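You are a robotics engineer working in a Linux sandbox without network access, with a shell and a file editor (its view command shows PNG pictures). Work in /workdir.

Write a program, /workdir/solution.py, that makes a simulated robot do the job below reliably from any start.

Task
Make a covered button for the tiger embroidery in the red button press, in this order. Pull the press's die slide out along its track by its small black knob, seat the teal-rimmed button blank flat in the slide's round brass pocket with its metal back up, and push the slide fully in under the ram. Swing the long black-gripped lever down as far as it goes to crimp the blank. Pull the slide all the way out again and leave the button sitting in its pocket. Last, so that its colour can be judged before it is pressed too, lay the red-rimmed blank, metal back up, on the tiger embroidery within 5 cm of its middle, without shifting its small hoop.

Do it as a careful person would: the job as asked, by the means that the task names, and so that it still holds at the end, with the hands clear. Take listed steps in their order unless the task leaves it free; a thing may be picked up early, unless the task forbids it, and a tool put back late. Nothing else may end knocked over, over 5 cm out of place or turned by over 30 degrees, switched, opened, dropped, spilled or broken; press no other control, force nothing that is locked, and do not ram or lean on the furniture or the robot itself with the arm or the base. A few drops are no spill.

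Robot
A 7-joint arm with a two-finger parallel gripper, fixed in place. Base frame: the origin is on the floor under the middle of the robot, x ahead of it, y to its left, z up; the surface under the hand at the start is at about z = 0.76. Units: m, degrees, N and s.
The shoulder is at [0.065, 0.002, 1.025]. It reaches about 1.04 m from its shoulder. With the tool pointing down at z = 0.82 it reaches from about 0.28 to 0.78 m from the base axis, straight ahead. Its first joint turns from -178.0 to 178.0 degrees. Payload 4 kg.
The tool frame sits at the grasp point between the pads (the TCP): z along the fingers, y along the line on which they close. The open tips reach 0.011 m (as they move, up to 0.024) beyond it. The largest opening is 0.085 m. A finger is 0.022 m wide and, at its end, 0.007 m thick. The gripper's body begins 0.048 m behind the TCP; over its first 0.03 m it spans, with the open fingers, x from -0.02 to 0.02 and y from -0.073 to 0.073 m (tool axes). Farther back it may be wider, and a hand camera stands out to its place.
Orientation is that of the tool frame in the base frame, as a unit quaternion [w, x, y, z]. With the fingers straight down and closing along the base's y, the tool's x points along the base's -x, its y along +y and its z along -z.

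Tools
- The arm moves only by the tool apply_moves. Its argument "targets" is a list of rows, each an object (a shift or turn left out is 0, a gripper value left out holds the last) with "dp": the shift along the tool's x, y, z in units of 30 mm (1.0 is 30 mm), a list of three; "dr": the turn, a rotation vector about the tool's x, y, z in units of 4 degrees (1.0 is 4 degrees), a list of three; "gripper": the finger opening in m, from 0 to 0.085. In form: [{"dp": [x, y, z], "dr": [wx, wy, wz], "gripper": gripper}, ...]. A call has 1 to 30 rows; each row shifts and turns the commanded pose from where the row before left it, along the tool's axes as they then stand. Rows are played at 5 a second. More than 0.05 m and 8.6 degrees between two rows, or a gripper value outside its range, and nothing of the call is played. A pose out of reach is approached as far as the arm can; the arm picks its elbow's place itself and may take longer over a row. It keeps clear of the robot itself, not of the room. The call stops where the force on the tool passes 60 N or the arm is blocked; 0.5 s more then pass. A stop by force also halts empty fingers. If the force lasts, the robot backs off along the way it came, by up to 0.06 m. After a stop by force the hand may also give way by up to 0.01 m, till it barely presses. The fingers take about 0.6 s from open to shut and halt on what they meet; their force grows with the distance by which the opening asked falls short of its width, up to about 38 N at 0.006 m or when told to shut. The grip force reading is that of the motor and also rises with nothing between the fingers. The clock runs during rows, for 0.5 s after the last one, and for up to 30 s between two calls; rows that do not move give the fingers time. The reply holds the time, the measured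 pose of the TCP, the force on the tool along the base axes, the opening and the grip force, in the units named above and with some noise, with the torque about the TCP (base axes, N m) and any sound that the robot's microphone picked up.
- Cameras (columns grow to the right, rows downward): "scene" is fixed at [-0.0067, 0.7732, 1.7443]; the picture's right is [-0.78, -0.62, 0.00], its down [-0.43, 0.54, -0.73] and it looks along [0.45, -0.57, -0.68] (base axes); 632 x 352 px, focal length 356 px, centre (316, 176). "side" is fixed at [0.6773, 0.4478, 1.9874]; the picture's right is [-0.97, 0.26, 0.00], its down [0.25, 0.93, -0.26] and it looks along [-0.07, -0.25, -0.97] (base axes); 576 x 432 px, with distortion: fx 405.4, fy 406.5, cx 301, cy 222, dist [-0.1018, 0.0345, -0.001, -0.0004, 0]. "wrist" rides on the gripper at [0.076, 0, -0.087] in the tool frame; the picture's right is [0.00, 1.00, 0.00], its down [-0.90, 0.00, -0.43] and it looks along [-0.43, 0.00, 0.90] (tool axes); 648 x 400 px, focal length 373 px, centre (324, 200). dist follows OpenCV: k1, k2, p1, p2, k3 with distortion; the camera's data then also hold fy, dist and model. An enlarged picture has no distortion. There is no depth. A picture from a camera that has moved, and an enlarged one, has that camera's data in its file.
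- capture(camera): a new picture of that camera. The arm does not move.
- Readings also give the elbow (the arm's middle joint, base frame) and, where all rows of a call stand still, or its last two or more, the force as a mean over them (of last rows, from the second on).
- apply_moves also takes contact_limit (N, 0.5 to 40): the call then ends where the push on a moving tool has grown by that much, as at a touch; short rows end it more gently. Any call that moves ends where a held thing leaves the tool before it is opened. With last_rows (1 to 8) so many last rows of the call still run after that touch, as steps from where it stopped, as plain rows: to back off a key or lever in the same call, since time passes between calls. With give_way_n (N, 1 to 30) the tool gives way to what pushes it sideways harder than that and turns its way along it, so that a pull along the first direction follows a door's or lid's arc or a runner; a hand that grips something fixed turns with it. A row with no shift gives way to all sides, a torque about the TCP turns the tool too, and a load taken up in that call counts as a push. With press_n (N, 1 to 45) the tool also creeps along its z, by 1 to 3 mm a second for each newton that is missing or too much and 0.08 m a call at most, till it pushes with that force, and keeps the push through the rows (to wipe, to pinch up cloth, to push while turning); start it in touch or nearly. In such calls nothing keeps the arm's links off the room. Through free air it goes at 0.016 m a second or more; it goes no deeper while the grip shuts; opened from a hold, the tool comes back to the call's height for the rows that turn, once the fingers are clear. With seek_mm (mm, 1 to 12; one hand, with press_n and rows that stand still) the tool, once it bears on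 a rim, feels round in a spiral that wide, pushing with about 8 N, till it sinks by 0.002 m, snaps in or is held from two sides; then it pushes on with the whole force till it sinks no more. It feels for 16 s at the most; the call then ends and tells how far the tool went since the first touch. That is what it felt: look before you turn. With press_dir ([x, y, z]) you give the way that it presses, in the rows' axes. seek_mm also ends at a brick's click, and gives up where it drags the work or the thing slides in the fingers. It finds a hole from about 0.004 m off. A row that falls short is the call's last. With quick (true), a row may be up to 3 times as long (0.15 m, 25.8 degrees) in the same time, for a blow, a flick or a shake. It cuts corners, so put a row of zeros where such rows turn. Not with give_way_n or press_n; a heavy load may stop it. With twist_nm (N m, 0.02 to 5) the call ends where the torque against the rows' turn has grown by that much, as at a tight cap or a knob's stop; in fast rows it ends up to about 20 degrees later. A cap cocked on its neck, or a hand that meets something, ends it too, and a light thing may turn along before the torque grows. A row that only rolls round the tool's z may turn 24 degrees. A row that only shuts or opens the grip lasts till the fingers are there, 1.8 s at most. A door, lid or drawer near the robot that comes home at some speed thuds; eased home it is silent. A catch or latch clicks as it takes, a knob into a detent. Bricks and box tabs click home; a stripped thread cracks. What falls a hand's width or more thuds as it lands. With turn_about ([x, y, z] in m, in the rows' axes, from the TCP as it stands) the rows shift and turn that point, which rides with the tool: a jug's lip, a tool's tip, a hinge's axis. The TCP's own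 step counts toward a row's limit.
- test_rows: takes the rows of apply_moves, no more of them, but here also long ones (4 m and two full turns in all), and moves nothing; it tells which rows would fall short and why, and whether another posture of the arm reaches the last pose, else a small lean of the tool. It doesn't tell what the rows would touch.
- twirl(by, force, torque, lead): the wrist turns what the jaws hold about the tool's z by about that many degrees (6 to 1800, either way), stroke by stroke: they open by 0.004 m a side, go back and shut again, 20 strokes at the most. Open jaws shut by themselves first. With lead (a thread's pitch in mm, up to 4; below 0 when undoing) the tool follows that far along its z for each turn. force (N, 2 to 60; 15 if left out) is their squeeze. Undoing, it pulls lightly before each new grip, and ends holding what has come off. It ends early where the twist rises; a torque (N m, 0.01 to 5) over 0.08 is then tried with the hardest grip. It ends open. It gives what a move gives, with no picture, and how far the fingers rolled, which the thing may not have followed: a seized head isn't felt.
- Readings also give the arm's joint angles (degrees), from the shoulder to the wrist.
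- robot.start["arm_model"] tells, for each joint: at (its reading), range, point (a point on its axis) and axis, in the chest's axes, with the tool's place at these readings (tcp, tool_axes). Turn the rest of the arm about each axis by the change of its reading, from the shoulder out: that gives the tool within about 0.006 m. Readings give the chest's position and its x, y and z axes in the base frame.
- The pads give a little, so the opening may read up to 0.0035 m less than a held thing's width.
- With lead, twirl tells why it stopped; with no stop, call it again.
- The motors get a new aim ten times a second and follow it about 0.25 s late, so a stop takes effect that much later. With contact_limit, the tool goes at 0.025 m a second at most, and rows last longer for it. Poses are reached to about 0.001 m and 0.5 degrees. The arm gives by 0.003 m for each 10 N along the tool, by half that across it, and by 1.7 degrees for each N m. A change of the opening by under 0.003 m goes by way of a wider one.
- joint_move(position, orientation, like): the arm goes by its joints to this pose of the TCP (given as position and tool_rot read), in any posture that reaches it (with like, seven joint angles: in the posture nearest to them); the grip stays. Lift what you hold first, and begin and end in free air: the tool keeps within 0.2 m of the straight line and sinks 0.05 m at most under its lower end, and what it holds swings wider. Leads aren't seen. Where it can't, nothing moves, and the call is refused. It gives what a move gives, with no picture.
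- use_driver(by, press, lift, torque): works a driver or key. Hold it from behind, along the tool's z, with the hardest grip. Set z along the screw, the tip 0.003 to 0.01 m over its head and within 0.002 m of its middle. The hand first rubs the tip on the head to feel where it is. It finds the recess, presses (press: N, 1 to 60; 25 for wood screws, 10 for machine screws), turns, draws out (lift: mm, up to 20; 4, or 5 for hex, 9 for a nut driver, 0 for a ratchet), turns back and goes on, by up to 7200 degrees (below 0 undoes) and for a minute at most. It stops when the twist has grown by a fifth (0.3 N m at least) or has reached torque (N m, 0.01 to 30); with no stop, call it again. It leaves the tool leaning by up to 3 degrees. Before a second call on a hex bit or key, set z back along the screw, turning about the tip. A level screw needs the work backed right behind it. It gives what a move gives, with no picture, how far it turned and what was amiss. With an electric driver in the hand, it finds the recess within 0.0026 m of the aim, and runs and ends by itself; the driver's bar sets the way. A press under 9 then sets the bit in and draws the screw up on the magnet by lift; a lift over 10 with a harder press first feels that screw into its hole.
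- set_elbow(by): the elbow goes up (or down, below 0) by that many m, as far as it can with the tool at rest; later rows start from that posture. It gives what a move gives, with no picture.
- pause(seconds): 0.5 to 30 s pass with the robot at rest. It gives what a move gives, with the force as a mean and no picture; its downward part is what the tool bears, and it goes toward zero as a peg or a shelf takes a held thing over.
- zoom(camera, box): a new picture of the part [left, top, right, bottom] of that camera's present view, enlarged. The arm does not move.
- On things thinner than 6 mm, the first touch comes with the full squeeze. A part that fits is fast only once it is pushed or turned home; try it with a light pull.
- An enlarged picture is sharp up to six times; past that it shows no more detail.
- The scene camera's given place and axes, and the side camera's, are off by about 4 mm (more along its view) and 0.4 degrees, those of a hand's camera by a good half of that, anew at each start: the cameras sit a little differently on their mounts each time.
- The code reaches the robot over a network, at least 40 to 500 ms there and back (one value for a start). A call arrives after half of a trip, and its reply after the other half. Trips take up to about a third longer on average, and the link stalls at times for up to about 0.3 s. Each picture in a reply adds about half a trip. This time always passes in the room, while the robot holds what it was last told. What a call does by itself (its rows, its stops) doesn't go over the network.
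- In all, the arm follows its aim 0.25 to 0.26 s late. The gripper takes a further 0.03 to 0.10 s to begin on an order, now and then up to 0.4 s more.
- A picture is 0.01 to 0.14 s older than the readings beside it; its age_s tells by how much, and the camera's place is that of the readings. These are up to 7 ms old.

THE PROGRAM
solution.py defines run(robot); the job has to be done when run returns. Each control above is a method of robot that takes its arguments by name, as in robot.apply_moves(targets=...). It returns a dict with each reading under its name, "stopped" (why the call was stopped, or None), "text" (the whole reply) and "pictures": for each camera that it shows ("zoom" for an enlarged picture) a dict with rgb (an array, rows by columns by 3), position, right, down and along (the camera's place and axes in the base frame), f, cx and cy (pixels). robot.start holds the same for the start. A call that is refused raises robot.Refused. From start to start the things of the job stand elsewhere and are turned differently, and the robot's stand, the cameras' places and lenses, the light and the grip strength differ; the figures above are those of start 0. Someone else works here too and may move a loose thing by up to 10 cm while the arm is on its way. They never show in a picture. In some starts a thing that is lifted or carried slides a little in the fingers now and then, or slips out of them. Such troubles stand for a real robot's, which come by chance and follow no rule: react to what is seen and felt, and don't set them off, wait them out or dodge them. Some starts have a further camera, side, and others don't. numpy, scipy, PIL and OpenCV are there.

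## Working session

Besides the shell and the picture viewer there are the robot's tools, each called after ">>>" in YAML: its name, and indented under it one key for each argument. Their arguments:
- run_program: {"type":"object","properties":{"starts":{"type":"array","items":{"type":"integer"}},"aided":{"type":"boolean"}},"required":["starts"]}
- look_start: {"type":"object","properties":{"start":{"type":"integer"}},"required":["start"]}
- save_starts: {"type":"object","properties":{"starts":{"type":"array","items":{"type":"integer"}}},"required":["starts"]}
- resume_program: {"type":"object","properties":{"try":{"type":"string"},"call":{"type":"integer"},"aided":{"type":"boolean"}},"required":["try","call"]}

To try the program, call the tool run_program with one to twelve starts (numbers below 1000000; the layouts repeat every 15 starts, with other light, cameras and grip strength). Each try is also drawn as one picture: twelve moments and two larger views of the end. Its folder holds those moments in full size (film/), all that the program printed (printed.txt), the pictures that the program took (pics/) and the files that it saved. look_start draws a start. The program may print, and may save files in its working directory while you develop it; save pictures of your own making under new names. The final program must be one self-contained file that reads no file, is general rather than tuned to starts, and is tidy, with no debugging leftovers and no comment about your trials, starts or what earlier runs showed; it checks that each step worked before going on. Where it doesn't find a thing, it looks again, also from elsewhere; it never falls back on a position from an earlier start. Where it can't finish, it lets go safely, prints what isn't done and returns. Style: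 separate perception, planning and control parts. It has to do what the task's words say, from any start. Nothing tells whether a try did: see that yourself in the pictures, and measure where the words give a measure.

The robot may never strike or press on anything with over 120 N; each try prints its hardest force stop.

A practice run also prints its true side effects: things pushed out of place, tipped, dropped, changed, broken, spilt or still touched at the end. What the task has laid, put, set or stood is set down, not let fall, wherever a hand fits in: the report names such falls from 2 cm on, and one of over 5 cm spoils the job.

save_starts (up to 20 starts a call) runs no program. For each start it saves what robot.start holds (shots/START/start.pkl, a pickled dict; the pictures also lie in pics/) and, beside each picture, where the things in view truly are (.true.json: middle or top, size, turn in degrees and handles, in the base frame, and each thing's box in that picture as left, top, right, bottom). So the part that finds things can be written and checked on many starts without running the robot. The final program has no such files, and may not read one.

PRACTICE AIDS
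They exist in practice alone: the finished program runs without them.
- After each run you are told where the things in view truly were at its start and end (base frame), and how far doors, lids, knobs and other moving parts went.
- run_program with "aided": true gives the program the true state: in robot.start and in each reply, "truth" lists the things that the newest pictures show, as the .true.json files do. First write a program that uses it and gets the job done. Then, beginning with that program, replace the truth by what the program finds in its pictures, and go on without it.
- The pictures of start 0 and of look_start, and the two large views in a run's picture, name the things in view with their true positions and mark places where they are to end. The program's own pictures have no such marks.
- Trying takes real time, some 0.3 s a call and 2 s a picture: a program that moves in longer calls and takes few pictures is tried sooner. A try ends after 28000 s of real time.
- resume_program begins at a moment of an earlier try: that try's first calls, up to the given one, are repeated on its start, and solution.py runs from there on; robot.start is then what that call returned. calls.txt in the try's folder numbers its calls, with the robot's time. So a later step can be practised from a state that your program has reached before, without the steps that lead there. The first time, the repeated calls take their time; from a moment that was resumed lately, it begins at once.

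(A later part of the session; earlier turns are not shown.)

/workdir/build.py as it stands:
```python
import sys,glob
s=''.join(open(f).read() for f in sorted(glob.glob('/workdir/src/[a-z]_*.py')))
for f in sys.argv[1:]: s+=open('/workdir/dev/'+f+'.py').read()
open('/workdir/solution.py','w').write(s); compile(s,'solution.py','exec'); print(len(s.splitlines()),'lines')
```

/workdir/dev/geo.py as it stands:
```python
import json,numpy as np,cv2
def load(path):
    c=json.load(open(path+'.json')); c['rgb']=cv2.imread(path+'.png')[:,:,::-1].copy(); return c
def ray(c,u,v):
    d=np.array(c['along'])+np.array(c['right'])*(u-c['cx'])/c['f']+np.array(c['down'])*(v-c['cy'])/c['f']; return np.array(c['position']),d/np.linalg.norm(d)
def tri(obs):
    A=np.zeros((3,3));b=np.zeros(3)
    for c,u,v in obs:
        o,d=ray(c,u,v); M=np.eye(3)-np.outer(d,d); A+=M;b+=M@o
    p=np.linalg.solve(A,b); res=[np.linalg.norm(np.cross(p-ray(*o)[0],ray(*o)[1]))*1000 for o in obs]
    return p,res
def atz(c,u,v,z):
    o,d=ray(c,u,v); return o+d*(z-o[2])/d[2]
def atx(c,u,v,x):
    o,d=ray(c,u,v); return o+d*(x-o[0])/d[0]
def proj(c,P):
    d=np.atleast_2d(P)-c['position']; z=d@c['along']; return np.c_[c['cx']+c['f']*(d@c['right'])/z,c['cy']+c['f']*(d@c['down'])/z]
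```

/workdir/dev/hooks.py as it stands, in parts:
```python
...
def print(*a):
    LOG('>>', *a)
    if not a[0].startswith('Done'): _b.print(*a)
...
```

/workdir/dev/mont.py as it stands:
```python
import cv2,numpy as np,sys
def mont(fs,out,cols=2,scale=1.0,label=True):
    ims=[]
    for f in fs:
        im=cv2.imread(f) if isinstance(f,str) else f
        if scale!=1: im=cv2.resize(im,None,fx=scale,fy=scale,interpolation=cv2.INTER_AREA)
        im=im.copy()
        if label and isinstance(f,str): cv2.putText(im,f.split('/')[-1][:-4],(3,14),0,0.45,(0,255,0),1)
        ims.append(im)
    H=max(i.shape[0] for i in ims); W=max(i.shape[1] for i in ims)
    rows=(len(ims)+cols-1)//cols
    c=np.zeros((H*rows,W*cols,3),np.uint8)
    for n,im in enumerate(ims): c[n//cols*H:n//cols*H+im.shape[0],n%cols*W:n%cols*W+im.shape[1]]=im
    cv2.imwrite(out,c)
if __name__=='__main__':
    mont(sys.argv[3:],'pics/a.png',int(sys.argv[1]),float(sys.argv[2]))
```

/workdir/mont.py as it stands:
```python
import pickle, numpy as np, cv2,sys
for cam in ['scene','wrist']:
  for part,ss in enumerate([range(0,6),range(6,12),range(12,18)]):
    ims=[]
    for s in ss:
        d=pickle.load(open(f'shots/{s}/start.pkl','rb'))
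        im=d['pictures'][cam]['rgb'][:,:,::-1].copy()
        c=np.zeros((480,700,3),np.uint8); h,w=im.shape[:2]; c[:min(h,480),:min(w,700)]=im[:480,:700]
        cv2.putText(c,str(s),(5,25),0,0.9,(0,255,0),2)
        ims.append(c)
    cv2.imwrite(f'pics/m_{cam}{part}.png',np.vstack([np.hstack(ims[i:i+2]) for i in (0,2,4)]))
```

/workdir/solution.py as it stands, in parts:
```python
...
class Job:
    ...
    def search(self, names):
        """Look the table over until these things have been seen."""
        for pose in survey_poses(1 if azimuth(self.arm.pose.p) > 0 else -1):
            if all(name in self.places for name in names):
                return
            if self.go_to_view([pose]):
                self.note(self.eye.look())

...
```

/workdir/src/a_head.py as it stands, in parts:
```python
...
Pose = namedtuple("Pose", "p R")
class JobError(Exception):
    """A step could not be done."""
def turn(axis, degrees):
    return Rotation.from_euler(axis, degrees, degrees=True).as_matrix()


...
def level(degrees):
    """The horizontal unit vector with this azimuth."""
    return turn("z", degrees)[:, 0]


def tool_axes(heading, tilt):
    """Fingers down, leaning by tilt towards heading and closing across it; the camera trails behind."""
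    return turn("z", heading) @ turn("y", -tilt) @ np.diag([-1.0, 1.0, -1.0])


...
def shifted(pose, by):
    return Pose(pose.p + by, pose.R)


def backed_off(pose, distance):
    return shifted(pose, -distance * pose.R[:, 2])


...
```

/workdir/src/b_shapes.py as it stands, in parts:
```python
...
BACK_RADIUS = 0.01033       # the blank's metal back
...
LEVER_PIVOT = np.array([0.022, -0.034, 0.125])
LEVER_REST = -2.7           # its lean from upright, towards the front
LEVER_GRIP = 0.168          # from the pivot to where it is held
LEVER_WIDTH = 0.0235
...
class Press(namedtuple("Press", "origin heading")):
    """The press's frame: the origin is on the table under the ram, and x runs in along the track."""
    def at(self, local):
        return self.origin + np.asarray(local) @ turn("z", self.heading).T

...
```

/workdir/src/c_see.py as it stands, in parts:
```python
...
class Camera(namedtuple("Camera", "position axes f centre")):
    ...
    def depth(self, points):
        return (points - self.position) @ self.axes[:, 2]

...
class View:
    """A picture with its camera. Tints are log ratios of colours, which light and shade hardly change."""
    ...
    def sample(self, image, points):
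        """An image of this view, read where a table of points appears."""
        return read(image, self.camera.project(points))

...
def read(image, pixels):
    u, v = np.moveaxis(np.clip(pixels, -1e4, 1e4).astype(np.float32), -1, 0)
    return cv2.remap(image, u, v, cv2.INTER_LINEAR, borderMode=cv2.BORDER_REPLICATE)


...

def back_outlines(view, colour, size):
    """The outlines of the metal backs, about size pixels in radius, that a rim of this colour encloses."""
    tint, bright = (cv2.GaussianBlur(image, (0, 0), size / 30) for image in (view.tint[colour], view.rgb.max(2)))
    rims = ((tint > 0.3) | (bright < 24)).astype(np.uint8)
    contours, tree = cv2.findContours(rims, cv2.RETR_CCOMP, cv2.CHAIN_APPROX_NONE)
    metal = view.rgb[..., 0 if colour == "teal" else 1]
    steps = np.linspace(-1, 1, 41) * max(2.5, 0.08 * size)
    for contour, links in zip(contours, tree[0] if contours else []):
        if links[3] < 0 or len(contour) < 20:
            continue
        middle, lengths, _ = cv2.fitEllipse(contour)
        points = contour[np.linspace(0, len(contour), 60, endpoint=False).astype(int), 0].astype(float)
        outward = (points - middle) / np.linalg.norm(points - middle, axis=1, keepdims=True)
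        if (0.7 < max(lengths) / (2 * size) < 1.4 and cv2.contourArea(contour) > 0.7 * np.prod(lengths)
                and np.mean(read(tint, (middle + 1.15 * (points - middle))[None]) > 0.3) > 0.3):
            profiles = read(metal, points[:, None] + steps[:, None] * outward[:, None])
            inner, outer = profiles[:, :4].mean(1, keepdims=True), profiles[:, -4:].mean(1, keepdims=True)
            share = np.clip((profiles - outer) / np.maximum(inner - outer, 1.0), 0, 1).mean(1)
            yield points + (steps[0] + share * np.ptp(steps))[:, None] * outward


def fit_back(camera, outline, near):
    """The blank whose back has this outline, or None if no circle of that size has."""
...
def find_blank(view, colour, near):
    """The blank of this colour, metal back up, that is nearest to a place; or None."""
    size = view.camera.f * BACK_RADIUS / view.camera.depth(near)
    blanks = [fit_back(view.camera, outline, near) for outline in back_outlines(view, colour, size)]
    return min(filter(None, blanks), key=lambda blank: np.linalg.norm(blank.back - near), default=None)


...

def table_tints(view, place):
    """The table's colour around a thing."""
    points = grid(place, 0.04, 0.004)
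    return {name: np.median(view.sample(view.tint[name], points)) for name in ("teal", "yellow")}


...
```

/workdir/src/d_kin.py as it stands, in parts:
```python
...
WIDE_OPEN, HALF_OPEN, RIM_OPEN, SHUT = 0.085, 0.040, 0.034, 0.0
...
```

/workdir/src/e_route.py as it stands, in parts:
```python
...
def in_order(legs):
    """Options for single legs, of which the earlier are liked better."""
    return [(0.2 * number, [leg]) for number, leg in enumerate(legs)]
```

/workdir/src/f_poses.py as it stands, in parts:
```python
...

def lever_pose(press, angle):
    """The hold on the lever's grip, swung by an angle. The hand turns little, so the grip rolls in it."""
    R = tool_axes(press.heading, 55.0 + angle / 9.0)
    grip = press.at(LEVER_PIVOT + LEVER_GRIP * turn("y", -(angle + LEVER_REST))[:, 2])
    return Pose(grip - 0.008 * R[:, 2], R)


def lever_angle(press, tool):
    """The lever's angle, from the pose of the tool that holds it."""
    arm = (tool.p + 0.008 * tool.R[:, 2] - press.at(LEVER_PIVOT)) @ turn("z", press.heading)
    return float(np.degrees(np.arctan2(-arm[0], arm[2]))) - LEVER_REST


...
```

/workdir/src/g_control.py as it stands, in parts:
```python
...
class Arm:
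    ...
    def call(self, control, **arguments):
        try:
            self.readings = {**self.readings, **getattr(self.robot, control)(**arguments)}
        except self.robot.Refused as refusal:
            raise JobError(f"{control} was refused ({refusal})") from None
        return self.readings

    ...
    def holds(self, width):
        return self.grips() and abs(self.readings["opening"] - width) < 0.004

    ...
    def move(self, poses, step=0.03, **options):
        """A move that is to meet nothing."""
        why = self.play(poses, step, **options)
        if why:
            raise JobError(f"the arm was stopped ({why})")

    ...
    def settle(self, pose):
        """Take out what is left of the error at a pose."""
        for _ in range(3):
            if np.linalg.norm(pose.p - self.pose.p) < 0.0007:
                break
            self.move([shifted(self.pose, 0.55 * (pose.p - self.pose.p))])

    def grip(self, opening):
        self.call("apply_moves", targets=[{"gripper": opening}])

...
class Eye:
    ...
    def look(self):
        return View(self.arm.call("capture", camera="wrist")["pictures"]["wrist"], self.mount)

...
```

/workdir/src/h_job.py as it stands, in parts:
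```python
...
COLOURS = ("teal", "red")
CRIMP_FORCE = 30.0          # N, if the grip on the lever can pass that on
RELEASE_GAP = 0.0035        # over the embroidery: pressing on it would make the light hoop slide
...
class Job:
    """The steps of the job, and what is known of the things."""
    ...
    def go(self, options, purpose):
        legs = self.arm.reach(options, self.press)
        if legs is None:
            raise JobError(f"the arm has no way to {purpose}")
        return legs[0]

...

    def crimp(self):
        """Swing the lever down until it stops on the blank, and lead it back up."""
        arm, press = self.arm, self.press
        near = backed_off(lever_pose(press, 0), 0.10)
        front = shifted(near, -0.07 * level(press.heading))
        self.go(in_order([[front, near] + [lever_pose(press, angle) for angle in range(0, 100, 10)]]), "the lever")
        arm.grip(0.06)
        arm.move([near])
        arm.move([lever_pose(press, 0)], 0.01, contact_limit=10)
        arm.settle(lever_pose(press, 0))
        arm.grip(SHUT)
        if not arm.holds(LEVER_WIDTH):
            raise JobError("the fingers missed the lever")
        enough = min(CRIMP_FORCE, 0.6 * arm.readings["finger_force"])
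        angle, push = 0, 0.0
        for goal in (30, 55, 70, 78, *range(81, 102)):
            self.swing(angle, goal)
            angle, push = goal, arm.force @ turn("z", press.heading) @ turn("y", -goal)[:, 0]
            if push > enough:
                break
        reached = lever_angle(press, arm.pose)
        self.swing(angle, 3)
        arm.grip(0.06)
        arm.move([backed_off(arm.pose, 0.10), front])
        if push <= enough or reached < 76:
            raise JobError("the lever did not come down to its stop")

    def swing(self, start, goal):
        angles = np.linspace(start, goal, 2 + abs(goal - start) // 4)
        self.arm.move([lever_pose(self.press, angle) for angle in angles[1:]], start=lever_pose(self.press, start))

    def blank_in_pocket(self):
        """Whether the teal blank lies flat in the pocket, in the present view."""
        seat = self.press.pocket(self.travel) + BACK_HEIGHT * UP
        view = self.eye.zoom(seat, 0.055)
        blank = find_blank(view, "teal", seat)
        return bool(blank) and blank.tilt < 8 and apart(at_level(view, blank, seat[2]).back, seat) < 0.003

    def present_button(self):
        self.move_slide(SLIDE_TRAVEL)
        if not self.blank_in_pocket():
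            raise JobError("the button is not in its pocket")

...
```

View /workdir/pics/a.png

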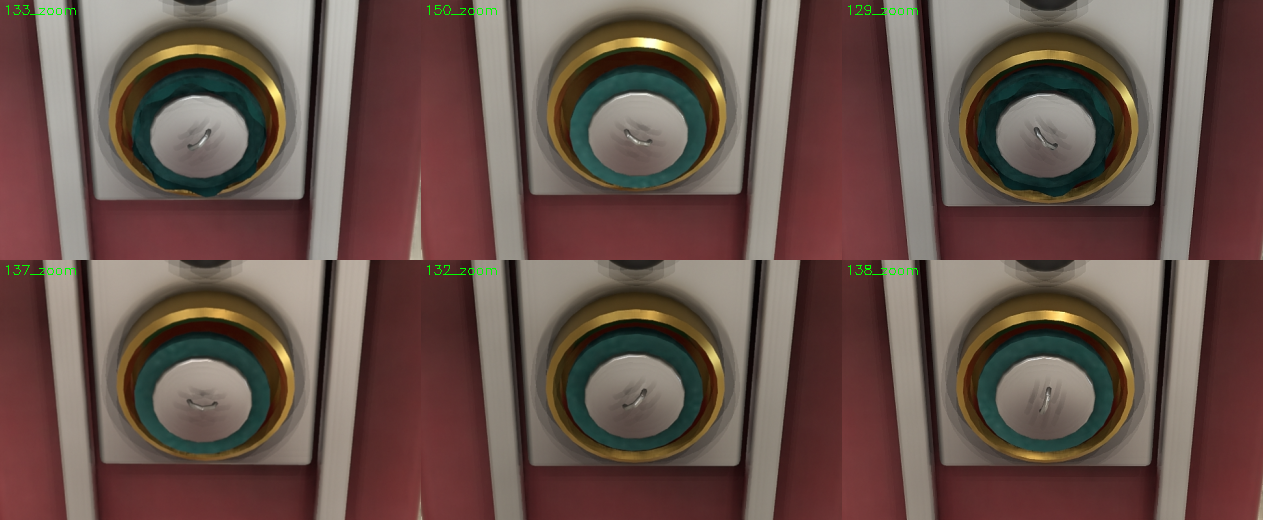

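```bash
cd /workdir && grep -n "Done: push the slide in" -B5 runs/017_start34/log.txt | cut -c1-120; python3 - <<'E'
def sub(p, a, b):
    s=open(p).read(); assert s.count(a)==1, (p, a, s.count(a)); open(p,'w').write(s.replace(a,b))
s=open('src/f_poses.py').read()
i=s.index('def lever_pose'); j=s.index('def lever_angle')
s=s[:i]+'''def lever_pose(press, angle, side):
    """The hold on the lever's grip, swung by an angle.

    On the way the hand rolls round the lever to one side, so that a finger comes to lie on top of it:
    friction alone would not pass the crimping force on.
    """
    lever = turn("z", press.heading) @ turn("y", -(angle + LEVER_REST))[:, 2]
    roll = Rotation.from_rotvec(side * np.interp(angle, [40, 75], [0, 65]) * lever, degrees=True)
    R = roll.as_matrix() @ tool_axes(press.heading, 55.0 + angle / 9.0)
    return Pose(press.at(LEVER_PIVOT) + LEVER_GRIP * lever - 0.008 * R[:, 2], R)


def lever_leg(press, side):
    """From in front of the lever to its grip, and down with it."""
    near = backed_off(lever_pose(press, 0, side), 0.10)
    return [shifted(near, -0.07 * level(press.heading)), near,
            *(lever_pose(press, angle, side) for angle in range(0, 100, 5))]


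'''+s[j:]
open('src/f_poses.py','w').write(s)
s=open('src/h_job.py').read()
i=s.index('    def crimp'); j=s.index('    def blank_in_pocket')
s=s[:i]+'''    def crimp(self):
        """Swing the lever down until it stops on the blank, press on, and lead it back up."""
        arm, press = self.arm, self.press
        legs = {side: lever_leg(press, side) for side in (1, -1)}
        leg = self.go(in_order(legs.values()), "the lever")
        side = 1 if leg is legs[1] else -1
        front, near, hold = leg[:3]
        arm.grip(0.06)
        arm.move([near])
        arm.move([hold], 0.01, contact_limit=10)
        arm.settle(hold)
        arm.grip(SHUT)
        if not arm.holds(LEVER_WIDTH):
            raise JobError("the fingers missed the lever")
        angle, push = 0, 0.0
        for goal in (30, 55, 70, 78, 82, 84, 86, 88, *range(89, 104)):
            self.swing(angle, goal, side)
            angle, push = goal, arm.force @ turn("z", press.heading) @ turn("y", -goal)[:, 0]
            if push > CRIMP_FORCE:
                break
        reached = lever_angle(press, arm.pose)
        self.swing(angle, 3, side)
        arm.grip(0.06)
        arm.move([backed_off(arm.pose, 0.10), front])
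        if push <= CRIMP_FORCE or reached < 76:
            raise JobError("the lever did not come down to its stop")

    def swing(self, start, goal, side):
        poses = [lever_pose(self.press, angle, side) for angle in np.linspace(start, goal, 2 + abs(goal - start) // 3)]
        self.arm.move(poses[1:], start=poses[0])

'''+s[j:]
s=s.replace("CRIMP_FORCE = 30.0          # N, if the grip on the lever can pass that on","CRIMP_FORCE = 30.0          # N, at the lever's grip")
open('src/h_job.py','w').write(s)
E
cat > dev/x3.py <<'E'

def run(robot):
    job = Job(robot); arm = job.arm
    job.press = Press(np.array([0.8099, -0.1395, 0.7604]), -0.2); job.travel = 0.0; job.eye.mount = np.array([.0034, -.0002, -0.0008, .02, .12, .11])
    _sw = job.swing
    def sw(a, b, side):
        _sw(a, b, side)
        if b in (55, 78, 90): arm.call('capture', camera='scene'); job.eye.look()
    job.swing = sw
    try: job.crimp()
    except JobError as e: print(str(e))
    job.sightings = []
    job.refine_press = lambda v: None
    job.present_button()
E
python3 build.py hooks resume x3
```

```text
147- 73 145.1 apply_m {'n': 10} [ 699.2 -139.2  913.4] F [0.3, 0.3, -0.1] o 0.0405 0.0 
148- 74 145.1 capture {} [ 699.2 -139.2  913.4] F [0.3, 0.3, -0.1] o 0.0405 0.0 
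149-      truth [('die slide', 0.0001, [0.799, -0.14, 0.78], None), ('button bl', None, [0.81, -0.14, 0.793], 0), ('butt
150-       fit_press [Press[ 810.  -139.5  760.4] -0.28, [ 3.5 -0.2 -0.8] [ 1.  9. 14.]]
151-       slide_travel -0.0002
152:>> Done: push the slide in.
1315 lines
```

>>> resume_program:
  try: "017_start34"
  call: 74
  aided: true

```text
start 34: the program ran to its end; ended at 211 s after 40 calls; force stops 0; side effects: none; picture: runs/018_start34/film.png
truly, at the start (base frame, m): die slide middle [0.799, -0.14, 0.78], slid to 0.0 (shut 0.0, open 0.08); button blank middle [0.314, -0.012, 0.767], turned 82.0 degrees; press die top [0.81, -0.14, 0.784], turned -90.0 degrees; press lever middle [0.837, -0.174, 0.984], turned to -0.0 degrees (shut 0.0, open 90.0); button blank middle [0.368, 0.261, 0.767], turned -75.0 degrees; tiger embroidery hoop middle [0.538, 0.439, 0.767], turned 5.0 degrees; winder crank middle [0.484, -0.18, 0.823], turned to 0.0 degrees (shut 0.0, open 360.0); winder chuck middle [0.515, -0.08, 0.806], turned to 0.0 degrees (shut 0.0, open 360.0); floss cone middle [0.515, 0.03, 0.824], turned -90.0 degrees
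truly, at the end (base frame, m): die slide middle [0.719, -0.14, 0.78], slid to 0.08 (shut 0.0, open 0.08); button blank middle [0.731, -0.14, 0.793], turned -47.0 degrees; press die top [0.73, -0.14, 0.784], turned -90.0 degrees; press lever middle [0.837, -0.174, 0.984], turned to -0.0 degrees (shut 0.0, open 90.0); button blank middle [0.368, 0.261, 0.767], turned -75.0 degrees; tiger embroidery hoop middle [0.538, 0.439, 0.767], turned 5.0 degrees; press ram middle [0.81, -0.14, 0.874], slid to 0.0 (shut -0.001, open 0.031); empty spool middle [0.615, 0.0, 0.78], turned -90.0 degrees; button blank middle [0.695, 0.01, 0.767], turned -10.0 degrees; winder chuck middle [0.515, -0.08, 0.806], turned to 0.0 degrees (shut 0.0, open 360.0); winder crank middle [0.484, -0.18, 0.823], turned to 0.0 degrees (shut 0.0, open 360.0); empty spool middle [0.63, 0.045, 0.78], turned -90.0 degrees; floss cone middle [0.515, 0.03, 0.824], turned -90.0 degrees; floss bobbin middle [0.853, 0.095, 0.767], turned -87.0 degrees; floss bobbin middle [0.705, 0.145, 0.763], turned -105.0 degrees; floss cone middle [1.02, -0.07, 0.808], turned -90.0 degrees
truly, parts that move: die slide slides from 0 (shut) to 80 (open) mm: 0 at the start, 0 to 80 on the way, 80 at the end; press lever turns from 0 (shut) to 90 (open) degrees: -0 at the start, -0 to 84.5 on the way, -0 at the end; winder crank turns from 0 (shut) to 360 (open) degrees: 0 at the start, 0 to 0 on the way, 0 at the end; winder chuck turns from 0 (shut) to 360 (open) degrees: 0 at the start, 0 to 0 on the way, 0 at the end; press ram slides from -1 (shut) to 31 (open) mm: 0 at the start, 0 to 28.1 on the way, 0 at the end; bobbin box lid turns from 0 (shut) to 100 (open) degrees: -0 at the start, -0 to -0 on the way, -0 at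 the end; practice hoop screw turns from -360 (shut) to 0 (open) degrees: 0 at the start, 0 to 0 on the way, 0 at the end
```

```bash
cd /workdir && grep -v truth runs/018_start34/log.txt | cut -c1-150 | head -42; ls runs/018_start34/pics | grep png | tail -9; python3 dev/mont.py 2 1 $(ls runs/018_start34/pics/*.png | tail -8 | sed -n '3,6p;8p')
```

```text
       route ('cost 0.00', None, 'option', [1], 'heading -0') 0.4s q [   1.2   48.5   32.6   62.6  -29.7   66.8 -150.1]
  1 145.7 apply_m {'n': 10} [ 680.4 -172.2 1115.6] F [-0.7, 0.2, 0.4] o 0.0405 0.0 
  2 146.9 apply_m {'n': 1, 'g': 0.06} [ 680.3 -172.3 1115.6] F [0.1, 0.4, 1.2] o 0.0606 0.1 
  3 148.3 apply_m {'n': 3} [ 751.6 -173.1 1114.6] F [-0.6, -0.5, 1.1] o 0.0606 0.0 
  4 153.2 apply_m {'contact_limit': 10, 'n': 10} [ 832.8 -173.4 1057.8] F [0.0, 0.2, -0.1] o 0.0606 0.0 
  5 154.7 apply_m {'n': 1, 'g': 0.0} [ 832.5 -174.2 1058.6] F [0.7, -0.1, -0.5] o 0.0235 19.6 
  6 157.8 apply_m {'n': 11} [ 749.6 -174.2 1040.5] F [1.6, -1.2, 2.6] o 0.0235 19.7 
  7 160.5 apply_m {'n': 9} [ 692.1 -172.7  993.8] F [0.3, 1.5, 1.5] o 0.0231 19.7 
  8 160.5 capture {} [ 692.1 -172.7  993.8] F [0.3, 1.5, 1.5] o 0.0231 19.7 
  9 160.5 capture {} [ 692.1 -172.7  993.8] F [0.3, 1.5, 1.5] o 0.0231 19.7 
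 10 163.5 apply_m {'n': 6} [ 668.6 -173.   954.1] F [-0.7, 2.6, 1.2] o 0.0238 19.7 
 11 165.0 apply_m {'n': 3} [ 661.6 -174.7  931.6] F [-1.2, 2.5, 1.9] o 0.0229 19.7 
 12 165.0 capture {} [ 661.6 -174.7  931.6] F [-1.2, 2.5, 1.9] o 0.0229 19.7 
 13 165.0 capture {} [ 661.6 -174.7  931.6] F [-1.2, 2.5, 1.9] o 0.0229 19.7 
 14 167.3 apply_m {'n': 2} [ 658.9 -175.4  920.2] F [-1.6, 1.4, 1.6] o 0.0229 19.5 
 15 168.4 apply_m {'n': 1} [ 657.9 -175.7  914.4] F [-3.7, 1.7, 3.2] o 0.0229 19.2 
 16 169.4 apply_m {'n': 1} [ 658.  -176.   912.6] F [0.4, 0.3, 9.0] o 0.0237 20.1 
 17 170.5 apply_m {'n': 1} [ 658.4 -176.2  911.4] F [-3.1, -0.9, 14.9] o 0.0242 20.1 
 18 171.5 apply_m {'n': 1} [ 658.8 -176.5  910.8] F [0.0, -0.1, 18.5] o 0.0243 20.5 
 19 172.5 apply_m {'n': 1} [ 659.  -176.7  910.3] F [-0.8, 0.7, 21.7] o 0.0248 19.8 
 20 172.5 capture {} [ 659.  -176.7  910.3] F [-0.8, 0.7, 21.7] o 0.0248 19.8 
 21 172.5 capture {} [ 659.  -176.7  910.3] F [-0.8, 0.7, 21.7] o 0.0248 19.8 
 22 174.6 apply_m {'n': 1} [ 659.1 -176.7  909.9] F [0.3, 0.4, 24.9] o 0.0248 20.1 
 23 175.6 apply_m {'n': 1} [ 659.3 -176.7  909.3] F [-2.0, 0.4, 29.3] o 0.0252 20.0 
 24 176.6 apply_m {'n': 1} [ 659.8 -177.2  908.5] F [-1.9, -0.2, 31.4] o 0.0255 20.3 
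       lever_angle 85.0894
 25 183.4 apply_m {'n': 30} [ 816.8 -174.  1055. ] F [0.4, -2.7, -4.8] o 0.0236 19.6 
 26 184.5 apply_m {'n': 1} [ 825.7 -174.1 1055.3] F [0.9, -2.1, -7.1] o 0.0236 20.0 
 27 186.8 apply_m {'n': 1, 'g': 0.06} [ 826.4 -174.  1055.5] F [0.4, 0.7, 0.9] o 0.0601 0.1 
 28 189.0 apply_m {'n': 7} [ 676.2 -170.8 1116.7] F [0.4, -0.3, -0.2] o 0.0601 0.0 
       route ('cost 0.00', None, 'option', [0], 'heading -0') 0.0s q [ -21.    15.9    5.4  100.2  -64.7   24.2 -103.5]
 29 191.8 apply_m {'n': 10} [ 652.3 -140.3  941.4] F [0.6, 0.0, 0.0] o 0.0601 0.0 
 30 193.1 apply_m {'n': 1, 'g': 0.04} [ 652.4 -140.6  941.4] F [0.4, -0.1, -0.2] o 0.04 0.2 
 31 194.9 apply_m {'n': 5} [ 747.8 -140.   837.3] F [-0.4, -1.5, 0.1] o 0.04 0.1 
 32 197.0 apply_m {'contact_limit': 8, 'n': 6} [ 761.7 -137.8  814.1] F [-0.3, 0.7, -0.6] o 0.04 0.1 
 33 198.0 apply_m {'n': 1} [ 761.3 -139.   813.4] F [-0.9, 0.1, 0.0] o 0.04 0.2 
 34 199.4 apply_m {'n': 1, 'g': 0.0} [ 761.2 -140.   813.3] F [0.0, -3.4, -0.2] o 0.0161 20.0 
 35 204.0 apply_m {'contact_limit': 8, 'n': 18} [ 681.4 -139.8  813.3] F [0.8, -1.6, -0.3] o 0.0161 19.8 stopped in row 18: TOUCH's line, as far al
 36 205.2 apply_m {'n': 1, 'g': 0.04} [ 681.4 -138.6  815.8] F [0.1, -0.1, -0.1] o 0.0403 0.0 
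 37 207.1 apply_m {'n': 5} [ 652.  -138.8  937.8] F [-0.2, -1.1, -0.7] o 0.0403 0.1 
       route ('cost 0.00', None, 'option', [0], 'heading -0') 0.0s q [  -3.5   29.9   20.7   97.3  -39.1   31.2 -131.4]
 38 209.9 apply_m {'n': 10} [ 699.2 -139.2  915.9] F [0.6, -0.5, 0.2] o 0.0403 0.1 
096_wrist.png
106_scene.png
107_wrist.png
110_scene.png
111_wrist.png
118_scene.png
119_wrist.png
140_wrist.png
141_zoom.png
```

View /workdir/pics/a.png

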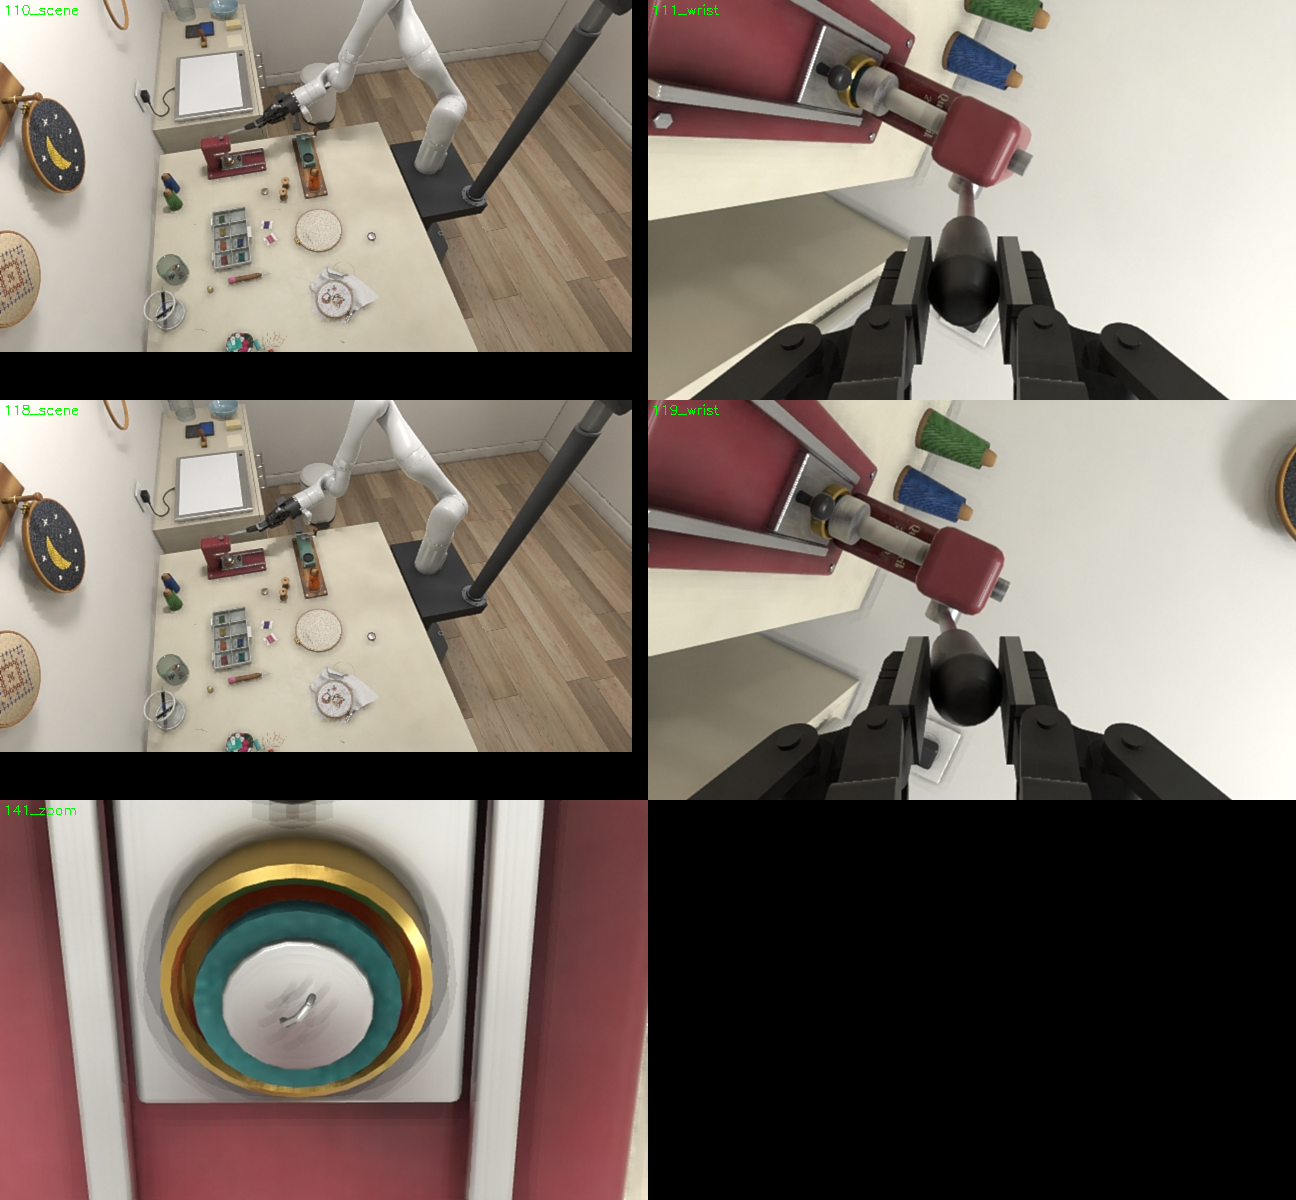

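```bash
cd /workdir && python3 - <<'E'
def sub(p, a, b):
    s=open(p).read(); assert s.count(a)==1, (p, a, s.count(a)); open(p,'w').write(s.replace(a,b))
sub('src/c_see.py','''def back_outlines(view, colour, size):
    """The outlines of the metal backs, about size pixels in radius, that a rim of this colour encloses."""''','''def back_outlines(view, colour, size, dark):
    """The outlines of the metal backs, about size pixels in radius, that a coloured or dark rim encloses."""''')
sub('src/c_see.py',"(bright < 24)","(bright < dark)")
sub('src/c_see.py','''    blanks = [fit_back(view.camera, outline, near) for outline in back_outlines(view, colour, size)]
    return min(filter(None, blanks), key=lambda blank: np.linalg.norm(blank.back - near), default=None)
''','''    for dark in (24, 50, 90, 140):      # glare on the metal turns the rim beside it grey
        blanks = [fit_back(view.camera, outline, near) for outline in back_outlines(view, colour, size, dark)]
        if any(blanks):
            return min(filter(None, blanks), key=lambda blank: np.linalg.norm(blank.back - near))
    return None
''')
sub('src/c_see.py','''def table_tints(''','''def rim_ripple(view, blank):
    """How much the rim's brightness ripples round a level blank: its loose skirt is pleated, a crimped one smooth."""
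    angles = np.linspace(0, 2 * np.pi, 120, endpoint=False)
    around = np.stack([np.cos(angles), np.sin(angles), 0 * angles], -1)
    light = view.sample(view.light, blank.back + np.linspace(0.0115, 0.0128, 5)[:, None, None] * around)
    return float(np.linalg.norm(np.fft.rfft(light.mean(0))[5:20]) / len(angles))


def table_tints(''')
E
python3 build.py; cat > dev/t16.py <<'E'
import sys,re,glob,pickle; sys.path.insert(0,'/workdir'); sys.path.insert(0,'/workdir/dev')
from solution import *
from geo import load
np.set_printoptions(suppress=True,precision=1,linewidth=200)
def zooms(run):
    L=open(run+'/log.txt').read().split('\n')
    pics=sorted(f for f in glob.glob(run+'/pics/*.png') if '/000_' not in f)
    idx=[i for i,l in enumerate(L) if re.match(r'\s*\d+\s+[\d.]+ (capture|zoom)',l)]
    pics=pics[-len(idx):]
    for i,f in zip(idx,pics):
        if 'zoom' in L[i]:
            for l in L[i+1:i+3]:
                if 'find_blank' in l: yield int(L[i].split()[0]),f[:-4],l.split()[1],l,L[i+1:i+5]
if __name__=='__main__':
  for run in sys.argv[1:]:
    for n,f,col,l,nxt in zooms(run):
        v=View(load(f),np.zeros(6))
        m=re.search(r'Blank\[(.*?)\]',l)
        if not m:
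            tool=np.array(load(f)['position']); near=v.camera.position+v.camera.axes@np.r_[(v.size/2-v.camera.centre)/v.camera.f,1]*0.127
            b=find_blank(v,col,near); print(run,n,'was None ->',b and (b.back*1000,b.tilt)); continue
        near=np.array(m.group(1).split(),float)/1000
        b=find_blank(v,col,near)
        if col=='teal' and abs(near[2]-.795)<.006: print(run,n,'ripple %.3f'%rim_ripple(v,b),'depth %.2f'%v.camera.depth(near),[x for x in nxt if '>>' in x])
E
python3 dev/t16.py runs/017_start3? runs/018_start34 runs/014_start3? runs/011_start0
```

```text
1257 lines
runs/017_start34 60 ripple 0.066 depth 0.16 ['>> Done: seat the teal blank in the pocket.']
runs/017_start34 106 ripple 0.051 depth 0.22 ['>> Done: pull the slide out again.']
runs/017_start34 125 was None -> (array([539.3, 433.9, 826.1]), 0.5593557508599053)
runs/017_start34 153 was None -> (array([538.7, 434.1, 827.8]), 0.616823988911593)
runs/017_start35 69 ripple 0.050 depth 0.16 ['>> Done: seat the teal blank in the pocket.']
runs/017_start35 123 ripple 0.013 depth 0.22 ['>> Done: pull the slide out again.']
runs/017_start38 59 ripple 0.063 depth 0.16 ['>> Done: seat the teal blank in the pocket.']
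runs/017_start38 104 ripple 0.057 depth 0.22 ['>> Done: pull the slide out again.']
runs/017_start39 35 ripple 0.030 depth 0.32 []
runs/017_start39 64 ripple 0.067 depth 0.16 ['>> Done: seat the teal blank in the pocket.']
runs/017_start39 112 ripple 0.013 depth 0.22 ['>> Done: pull the slide out again.']
runs/018_start34 40 ripple 0.012 depth 0.23 []
runs/014_start31 33 ripple 0.028 depth 0.31 []
runs/014_start31 56 ripple 0.052 depth 0.17 ['>> Done: seat the teal blank in the pocket.']
runs/014_start32 58 ripple 0.054 depth 0.16 ['>> Done: seat the teal blank in the pocket.']
runs/014_start33 57 ripple 0.061 depth 0.16 ['>> Done: seat the teal blank in the pocket.']
runs/014_start34 58 ripple 0.067 depth 0.16 ['>> Done: seat the teal blank in the pocket.']
runs/014_start36 35 ripple 0.035 depth 0.32 []
runs/014_start36 58 ripple 0.064 depth 0.16 ['>> Done: seat the teal blank in the pocket.']
runs/014_start36 105 ripple 0.010 depth 0.22 ['>> Done: pull the slide out again.']
runs/011_start0 36 ripple 0.040 depth 0.32 []
runs/011_start0 63 ripple 0.056 depth 0.16 ['>> Done: seat the teal blank in the pocket.']
runs/011_start0 113 ripple 0.012 depth 0.22 ['>> Done: pull the slide out again.']
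runs/011_start0 134 was None -> (array([599.3, 525.4, 909.7]), 4.72610902748765)
runs/011_start0 139 was None -> (array([606. , 524.9, 908.4]), 5.289013856671158)
runs/011_start0 144 was None -> (array([603.8, 527. , 906.8]), 4.410005981777738)
runs/011_start0 149 was None -> (array([603.8, 526.1, 906.6]), 4.6832003068664445)
```

```bash
cd /workdir && cat > dev/t17.py <<'E'
import sys; sys.path.insert(0,'/workdir/dev')
from t16 import *
out={}
for run in sys.argv[1:]:
    for n,f,col,l,nxt in zooms(run):
        m=re.search(r'Blank\[(.*?)\] tilt ([\d.]+)',l)
        if not m: continue
        p=np.array(m.group(1).split(),float)/1000
        T=[np.array(eval(x)) for x in re.findall(r"\('button bl', None, (\[.*?\])",nxt[0])]
        if not T: continue
        t=min(T,key=lambda t:np.linalg.norm(t-p)); c=load(f); d=(p-c['position'])@c['along']
        k='%.2f'%d if d<0.17 else '%.1f'%d
        out.setdefault(k,[]).append('%.1f/%.0f'%((p[2]-t[2]-.002)*1000,float(m.group(2))))
for k in sorted(out): print(k,' '.join(out[k]))
E
python3 dev/t17.py runs/017_start3? runs/014_start3?; grep -h "  held" runs/017_start3?/log.txt | head -30
```

```text
0.12 0.5/3 0.2/3 1.0/3 -0.6/4 0.9/5 1.1/4 -0.5/3 0.9/3 -0.1/15 0.5/15 1.6/14 0.4/4 1.4/3 1.7/3
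0.13 -1.1/1 0.0/1 -1.3/2 -1.4/2 -1.5/2 -2.4/7 -2.6/7 -2.6/7 1.3/4 -0.5/2 -0.7/2 0.6/2 -0.9/2 -0.9/2 -1.1/1 -0.5/1 0.2/3 -0.7/9 -0.7/4 -0.8/3 -1.0/2 0.2/3 0.0/1 -1.4/1 -1.2/1 -1.8/1 -0.3/1 0.3/4 -1.0/1 0.4/2 -0.4/1 -1.3/5
0.16 0.4/1 -2.0/1 -1.9/1 -1.8/1 1.0/7 0.5/1 -1.0/2 1.5/6 0.4/1 -0.4/2 -0.1/6 1.2/1 -1.7/3 -0.4/10 0.0/3 -0.7/1 0.4/1 1.4/3 0.9/1 -0.2/2 0.7/2 0.7/2 0.8/1 1.0/1 0.9/1 0.4/1 0.8/1 -2.0/4 -0.4/1
0.17 -0.3/2 1.0/1 0.5/2
0.2 1.6/1 1.0/1 2.2/0 0.9/1 0.9/2 2.5/0 2.0/0
0.3 9.6/13 -1.4/3 -1.4/3 -0.9/4 -1.3/4 10.4/12 1.1/10 21.0/12 -1.6/1 27.1/16 12.4/14 12.9/15 8.3/13 9.4/10 9.6/12 10.0/11 9.8/12 21.7/18 -1.8/4
0.4 14.0/12
0.6 7.5/0 37.1/19 8.0/13 4.5/1 7.8/4 3.0/5 7.2/3 5.9/4 13.1/1 15.6/2 8.3/6 8.2/3 7.9/1 8.2/3 9.3/3 36.2/18 8.8/2 9.7/3
0.7 6.8/2 7.6/3
       held [ 3.2  1.  16.8] [-25.1   0.1 -96.8] -> [ 3.   0.4 16.9] [-25.1   0.1 -96.8]
       held [ 3.   0.4 16.9] [-25.1   0.1 -96.8] -> [ 3.   0.8 16.9] [-25.1   0.1 -96.8]
       held [ 3.   0.8 16.9] [-25.1   0.1 -96.8] -> [ 3.8  1.  16.7] [-25.1   0.1 -96.8]
       held [ 2.2  0.8 17.1] [-26.3   0.3 -96.5] -> [-2.   0.7 18.2] [-15.8  -6.5 -98.5]
       held [-2.   0.7 18.2] [-15.8  -6.5 -98.5] -> [-1.3  1.  18.1] [-15.8  -6.5 -98.5]
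       held [-1.3  1.  18.1] [-15.8  -6.5 -98.5] -> [-0.7  0.9 18. ] [-15.8  -6.5 -98.5]
       held [-0.9  0.3 17.5] [-26.    0.1 -96.6] -> [-0.7 -0.1 17.5] [-26.    0.1 -96.6]
       held [-0.7 -0.1 17.5] [-26.    0.1 -96.6] -> [-1.7  0.4 17.7] [-24.2   2.8 -97. ]
       held [-1.7  0.4 17.7] [-24.2   2.8 -97. ] -> [ 0.8 -0.1 15.7] [-21.4   2.7 -97.6]
       held [ 2.9  1.1 17.5] [-26.    0.2 -96.5] -> [ 2.7  0.7 20.1] [-24.2   1.9 -97. ]
       held [ 2.7  0.7 20.1] [-24.2   1.9 -97. ] -> [ 2.4  0.  18.6] [-24.4   1.5 -97. ]
       held [ 2.4  0.  18.6] [-24.4   1.5 -97. ] -> [ 2.6  0.2 18.6] [-24.4   1.5 -97. ]
       held [ 2.4 -0.7 17. ] [-25.4  -0.4 -96.7] -> [ 0.7 -0.6 14.3] [-26.2  -6.1 -96.3]
       held [ 0.7 -0.6 14.3] [-26.2  -6.1 -96.3] -> [ 1.5 -0.9 14.1] [-26.2  -6.1 -96.3]
       held [ 1.5 -0.9 14.1] [-26.2  -6.1 -96.3] -> [ 1.9 -0.7 14. ] [-26.2  -6.1 -96.3]
       held [ 2.2 -1.  16.8] [-25.7   0.4 -96.7] -> [ 2.1 -0.6 16.1] [-18.4  13.7 -97.3]
       held [ 2.1 -0.6 16.1] [-18.4  13.7 -97.3] -> [ 2.3  0.4 17.1] [-21.1   5.6 -97.6]
       held [ 2.3  0.4 17.1] [-21.1   5.6 -97.6] -> [ 2.7  0.5 17. ] [-21.1   5.6 -97.6]
       held [ 2.4  0.3 16.8] [-26.3   0.3 -96.5] -> [ 2.2 -0.2 13.9] [-18.9 -25.1 -94.9]
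       held [ 2.2 -0.2 13.9] [-18.9 -25.1 -94.9] -> [ 3.8 -2.2 13.5] [-19.2 -26.2 -94.6]
       held [ 3.8 -2.2 13.5] [-19.2 -26.2 -94.6] -> [ 4.  -2.  13.5] [-19.2 -26.2 -94.6]
       held [ 0.4 -1.3 19.6] [-42.2  -0.  -90.7] -> [ 0.5 -0.9 19.5] [-42.2  -0.  -90.7]
       held [ 0.5 -0.9 19.5] [-42.2  -0.  -90.7] -> [ 0.9 -0.7 19.3] [-42.2  -0.  -90.7]
       held [ 0.9 -0.7 19.3] [-42.2  -0.  -90.7] -> [ 0.8 -1.1 19.4] [-42.2  -0.  -90.7]
```

```bash
cd /workdir && cat > dev/t18.py <<'E'
import sys; sys.path.insert(0,'/workdir/dev')
from t16 import *
ims=[]
for run in sys.argv[1:]:
    for n,f,col,l,nxt in zooms(run):
        m=re.search(r'Blank\[(.*?)\] tilt ([\d.]+)',l)
        if not m: continue
        p=np.array(m.group(1).split(),float)/1000; c=load(f); d=(p-c['position'])@c['along']
        if float(m.group(2))>6.5 and (d<0.2 or len(ims)<3):
            v=View(c,np.zeros(6)); size=v.camera.f*BACK_RADIUS/d; im=c['rgb'][:,:,::-1].copy()
            for dark in (24,50,90,140):
                O=list(back_outlines(v,col,size,dark))
                if O: break
            for o in O:
                for u in o: cv2.circle(im,(int(u[0]*16),int(u[1]*16)),20,(0,255,0),-1,cv2.LINE_AA,4)
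            T=re.findall(r"\('button bl', None, (\[.*?\]), (\d+)",nxt[0]); t=min(T,key=lambda t:np.linalg.norm(np.array(eval(t[0]))-p))
            u=O[0].mean(0).astype(int); h=int(size*1.6); im=cv2.resize(cv2.getRectSubPix(im,(2*h,2*h),(float(u[0]),float(u[1]))),(320,320))
            cv2.putText(im,'%s %d t%s true%s'%(run[-2:],n,m.group(2),t[1]),(5,15),0,0.5,(0,255,255),1); ims.append(im)
while len(ims)%4: ims.append(np.zeros((320,320,3),np.uint8))
cv2.imwrite('pics/a.png',np.vstack([np.hstack(ims[i:i+4]) for i in range(0,min(len(ims),12),4)]))
E
python3 dev/t18.py runs/017_start3? runs/014_start3?
```

```text
(no output)
```

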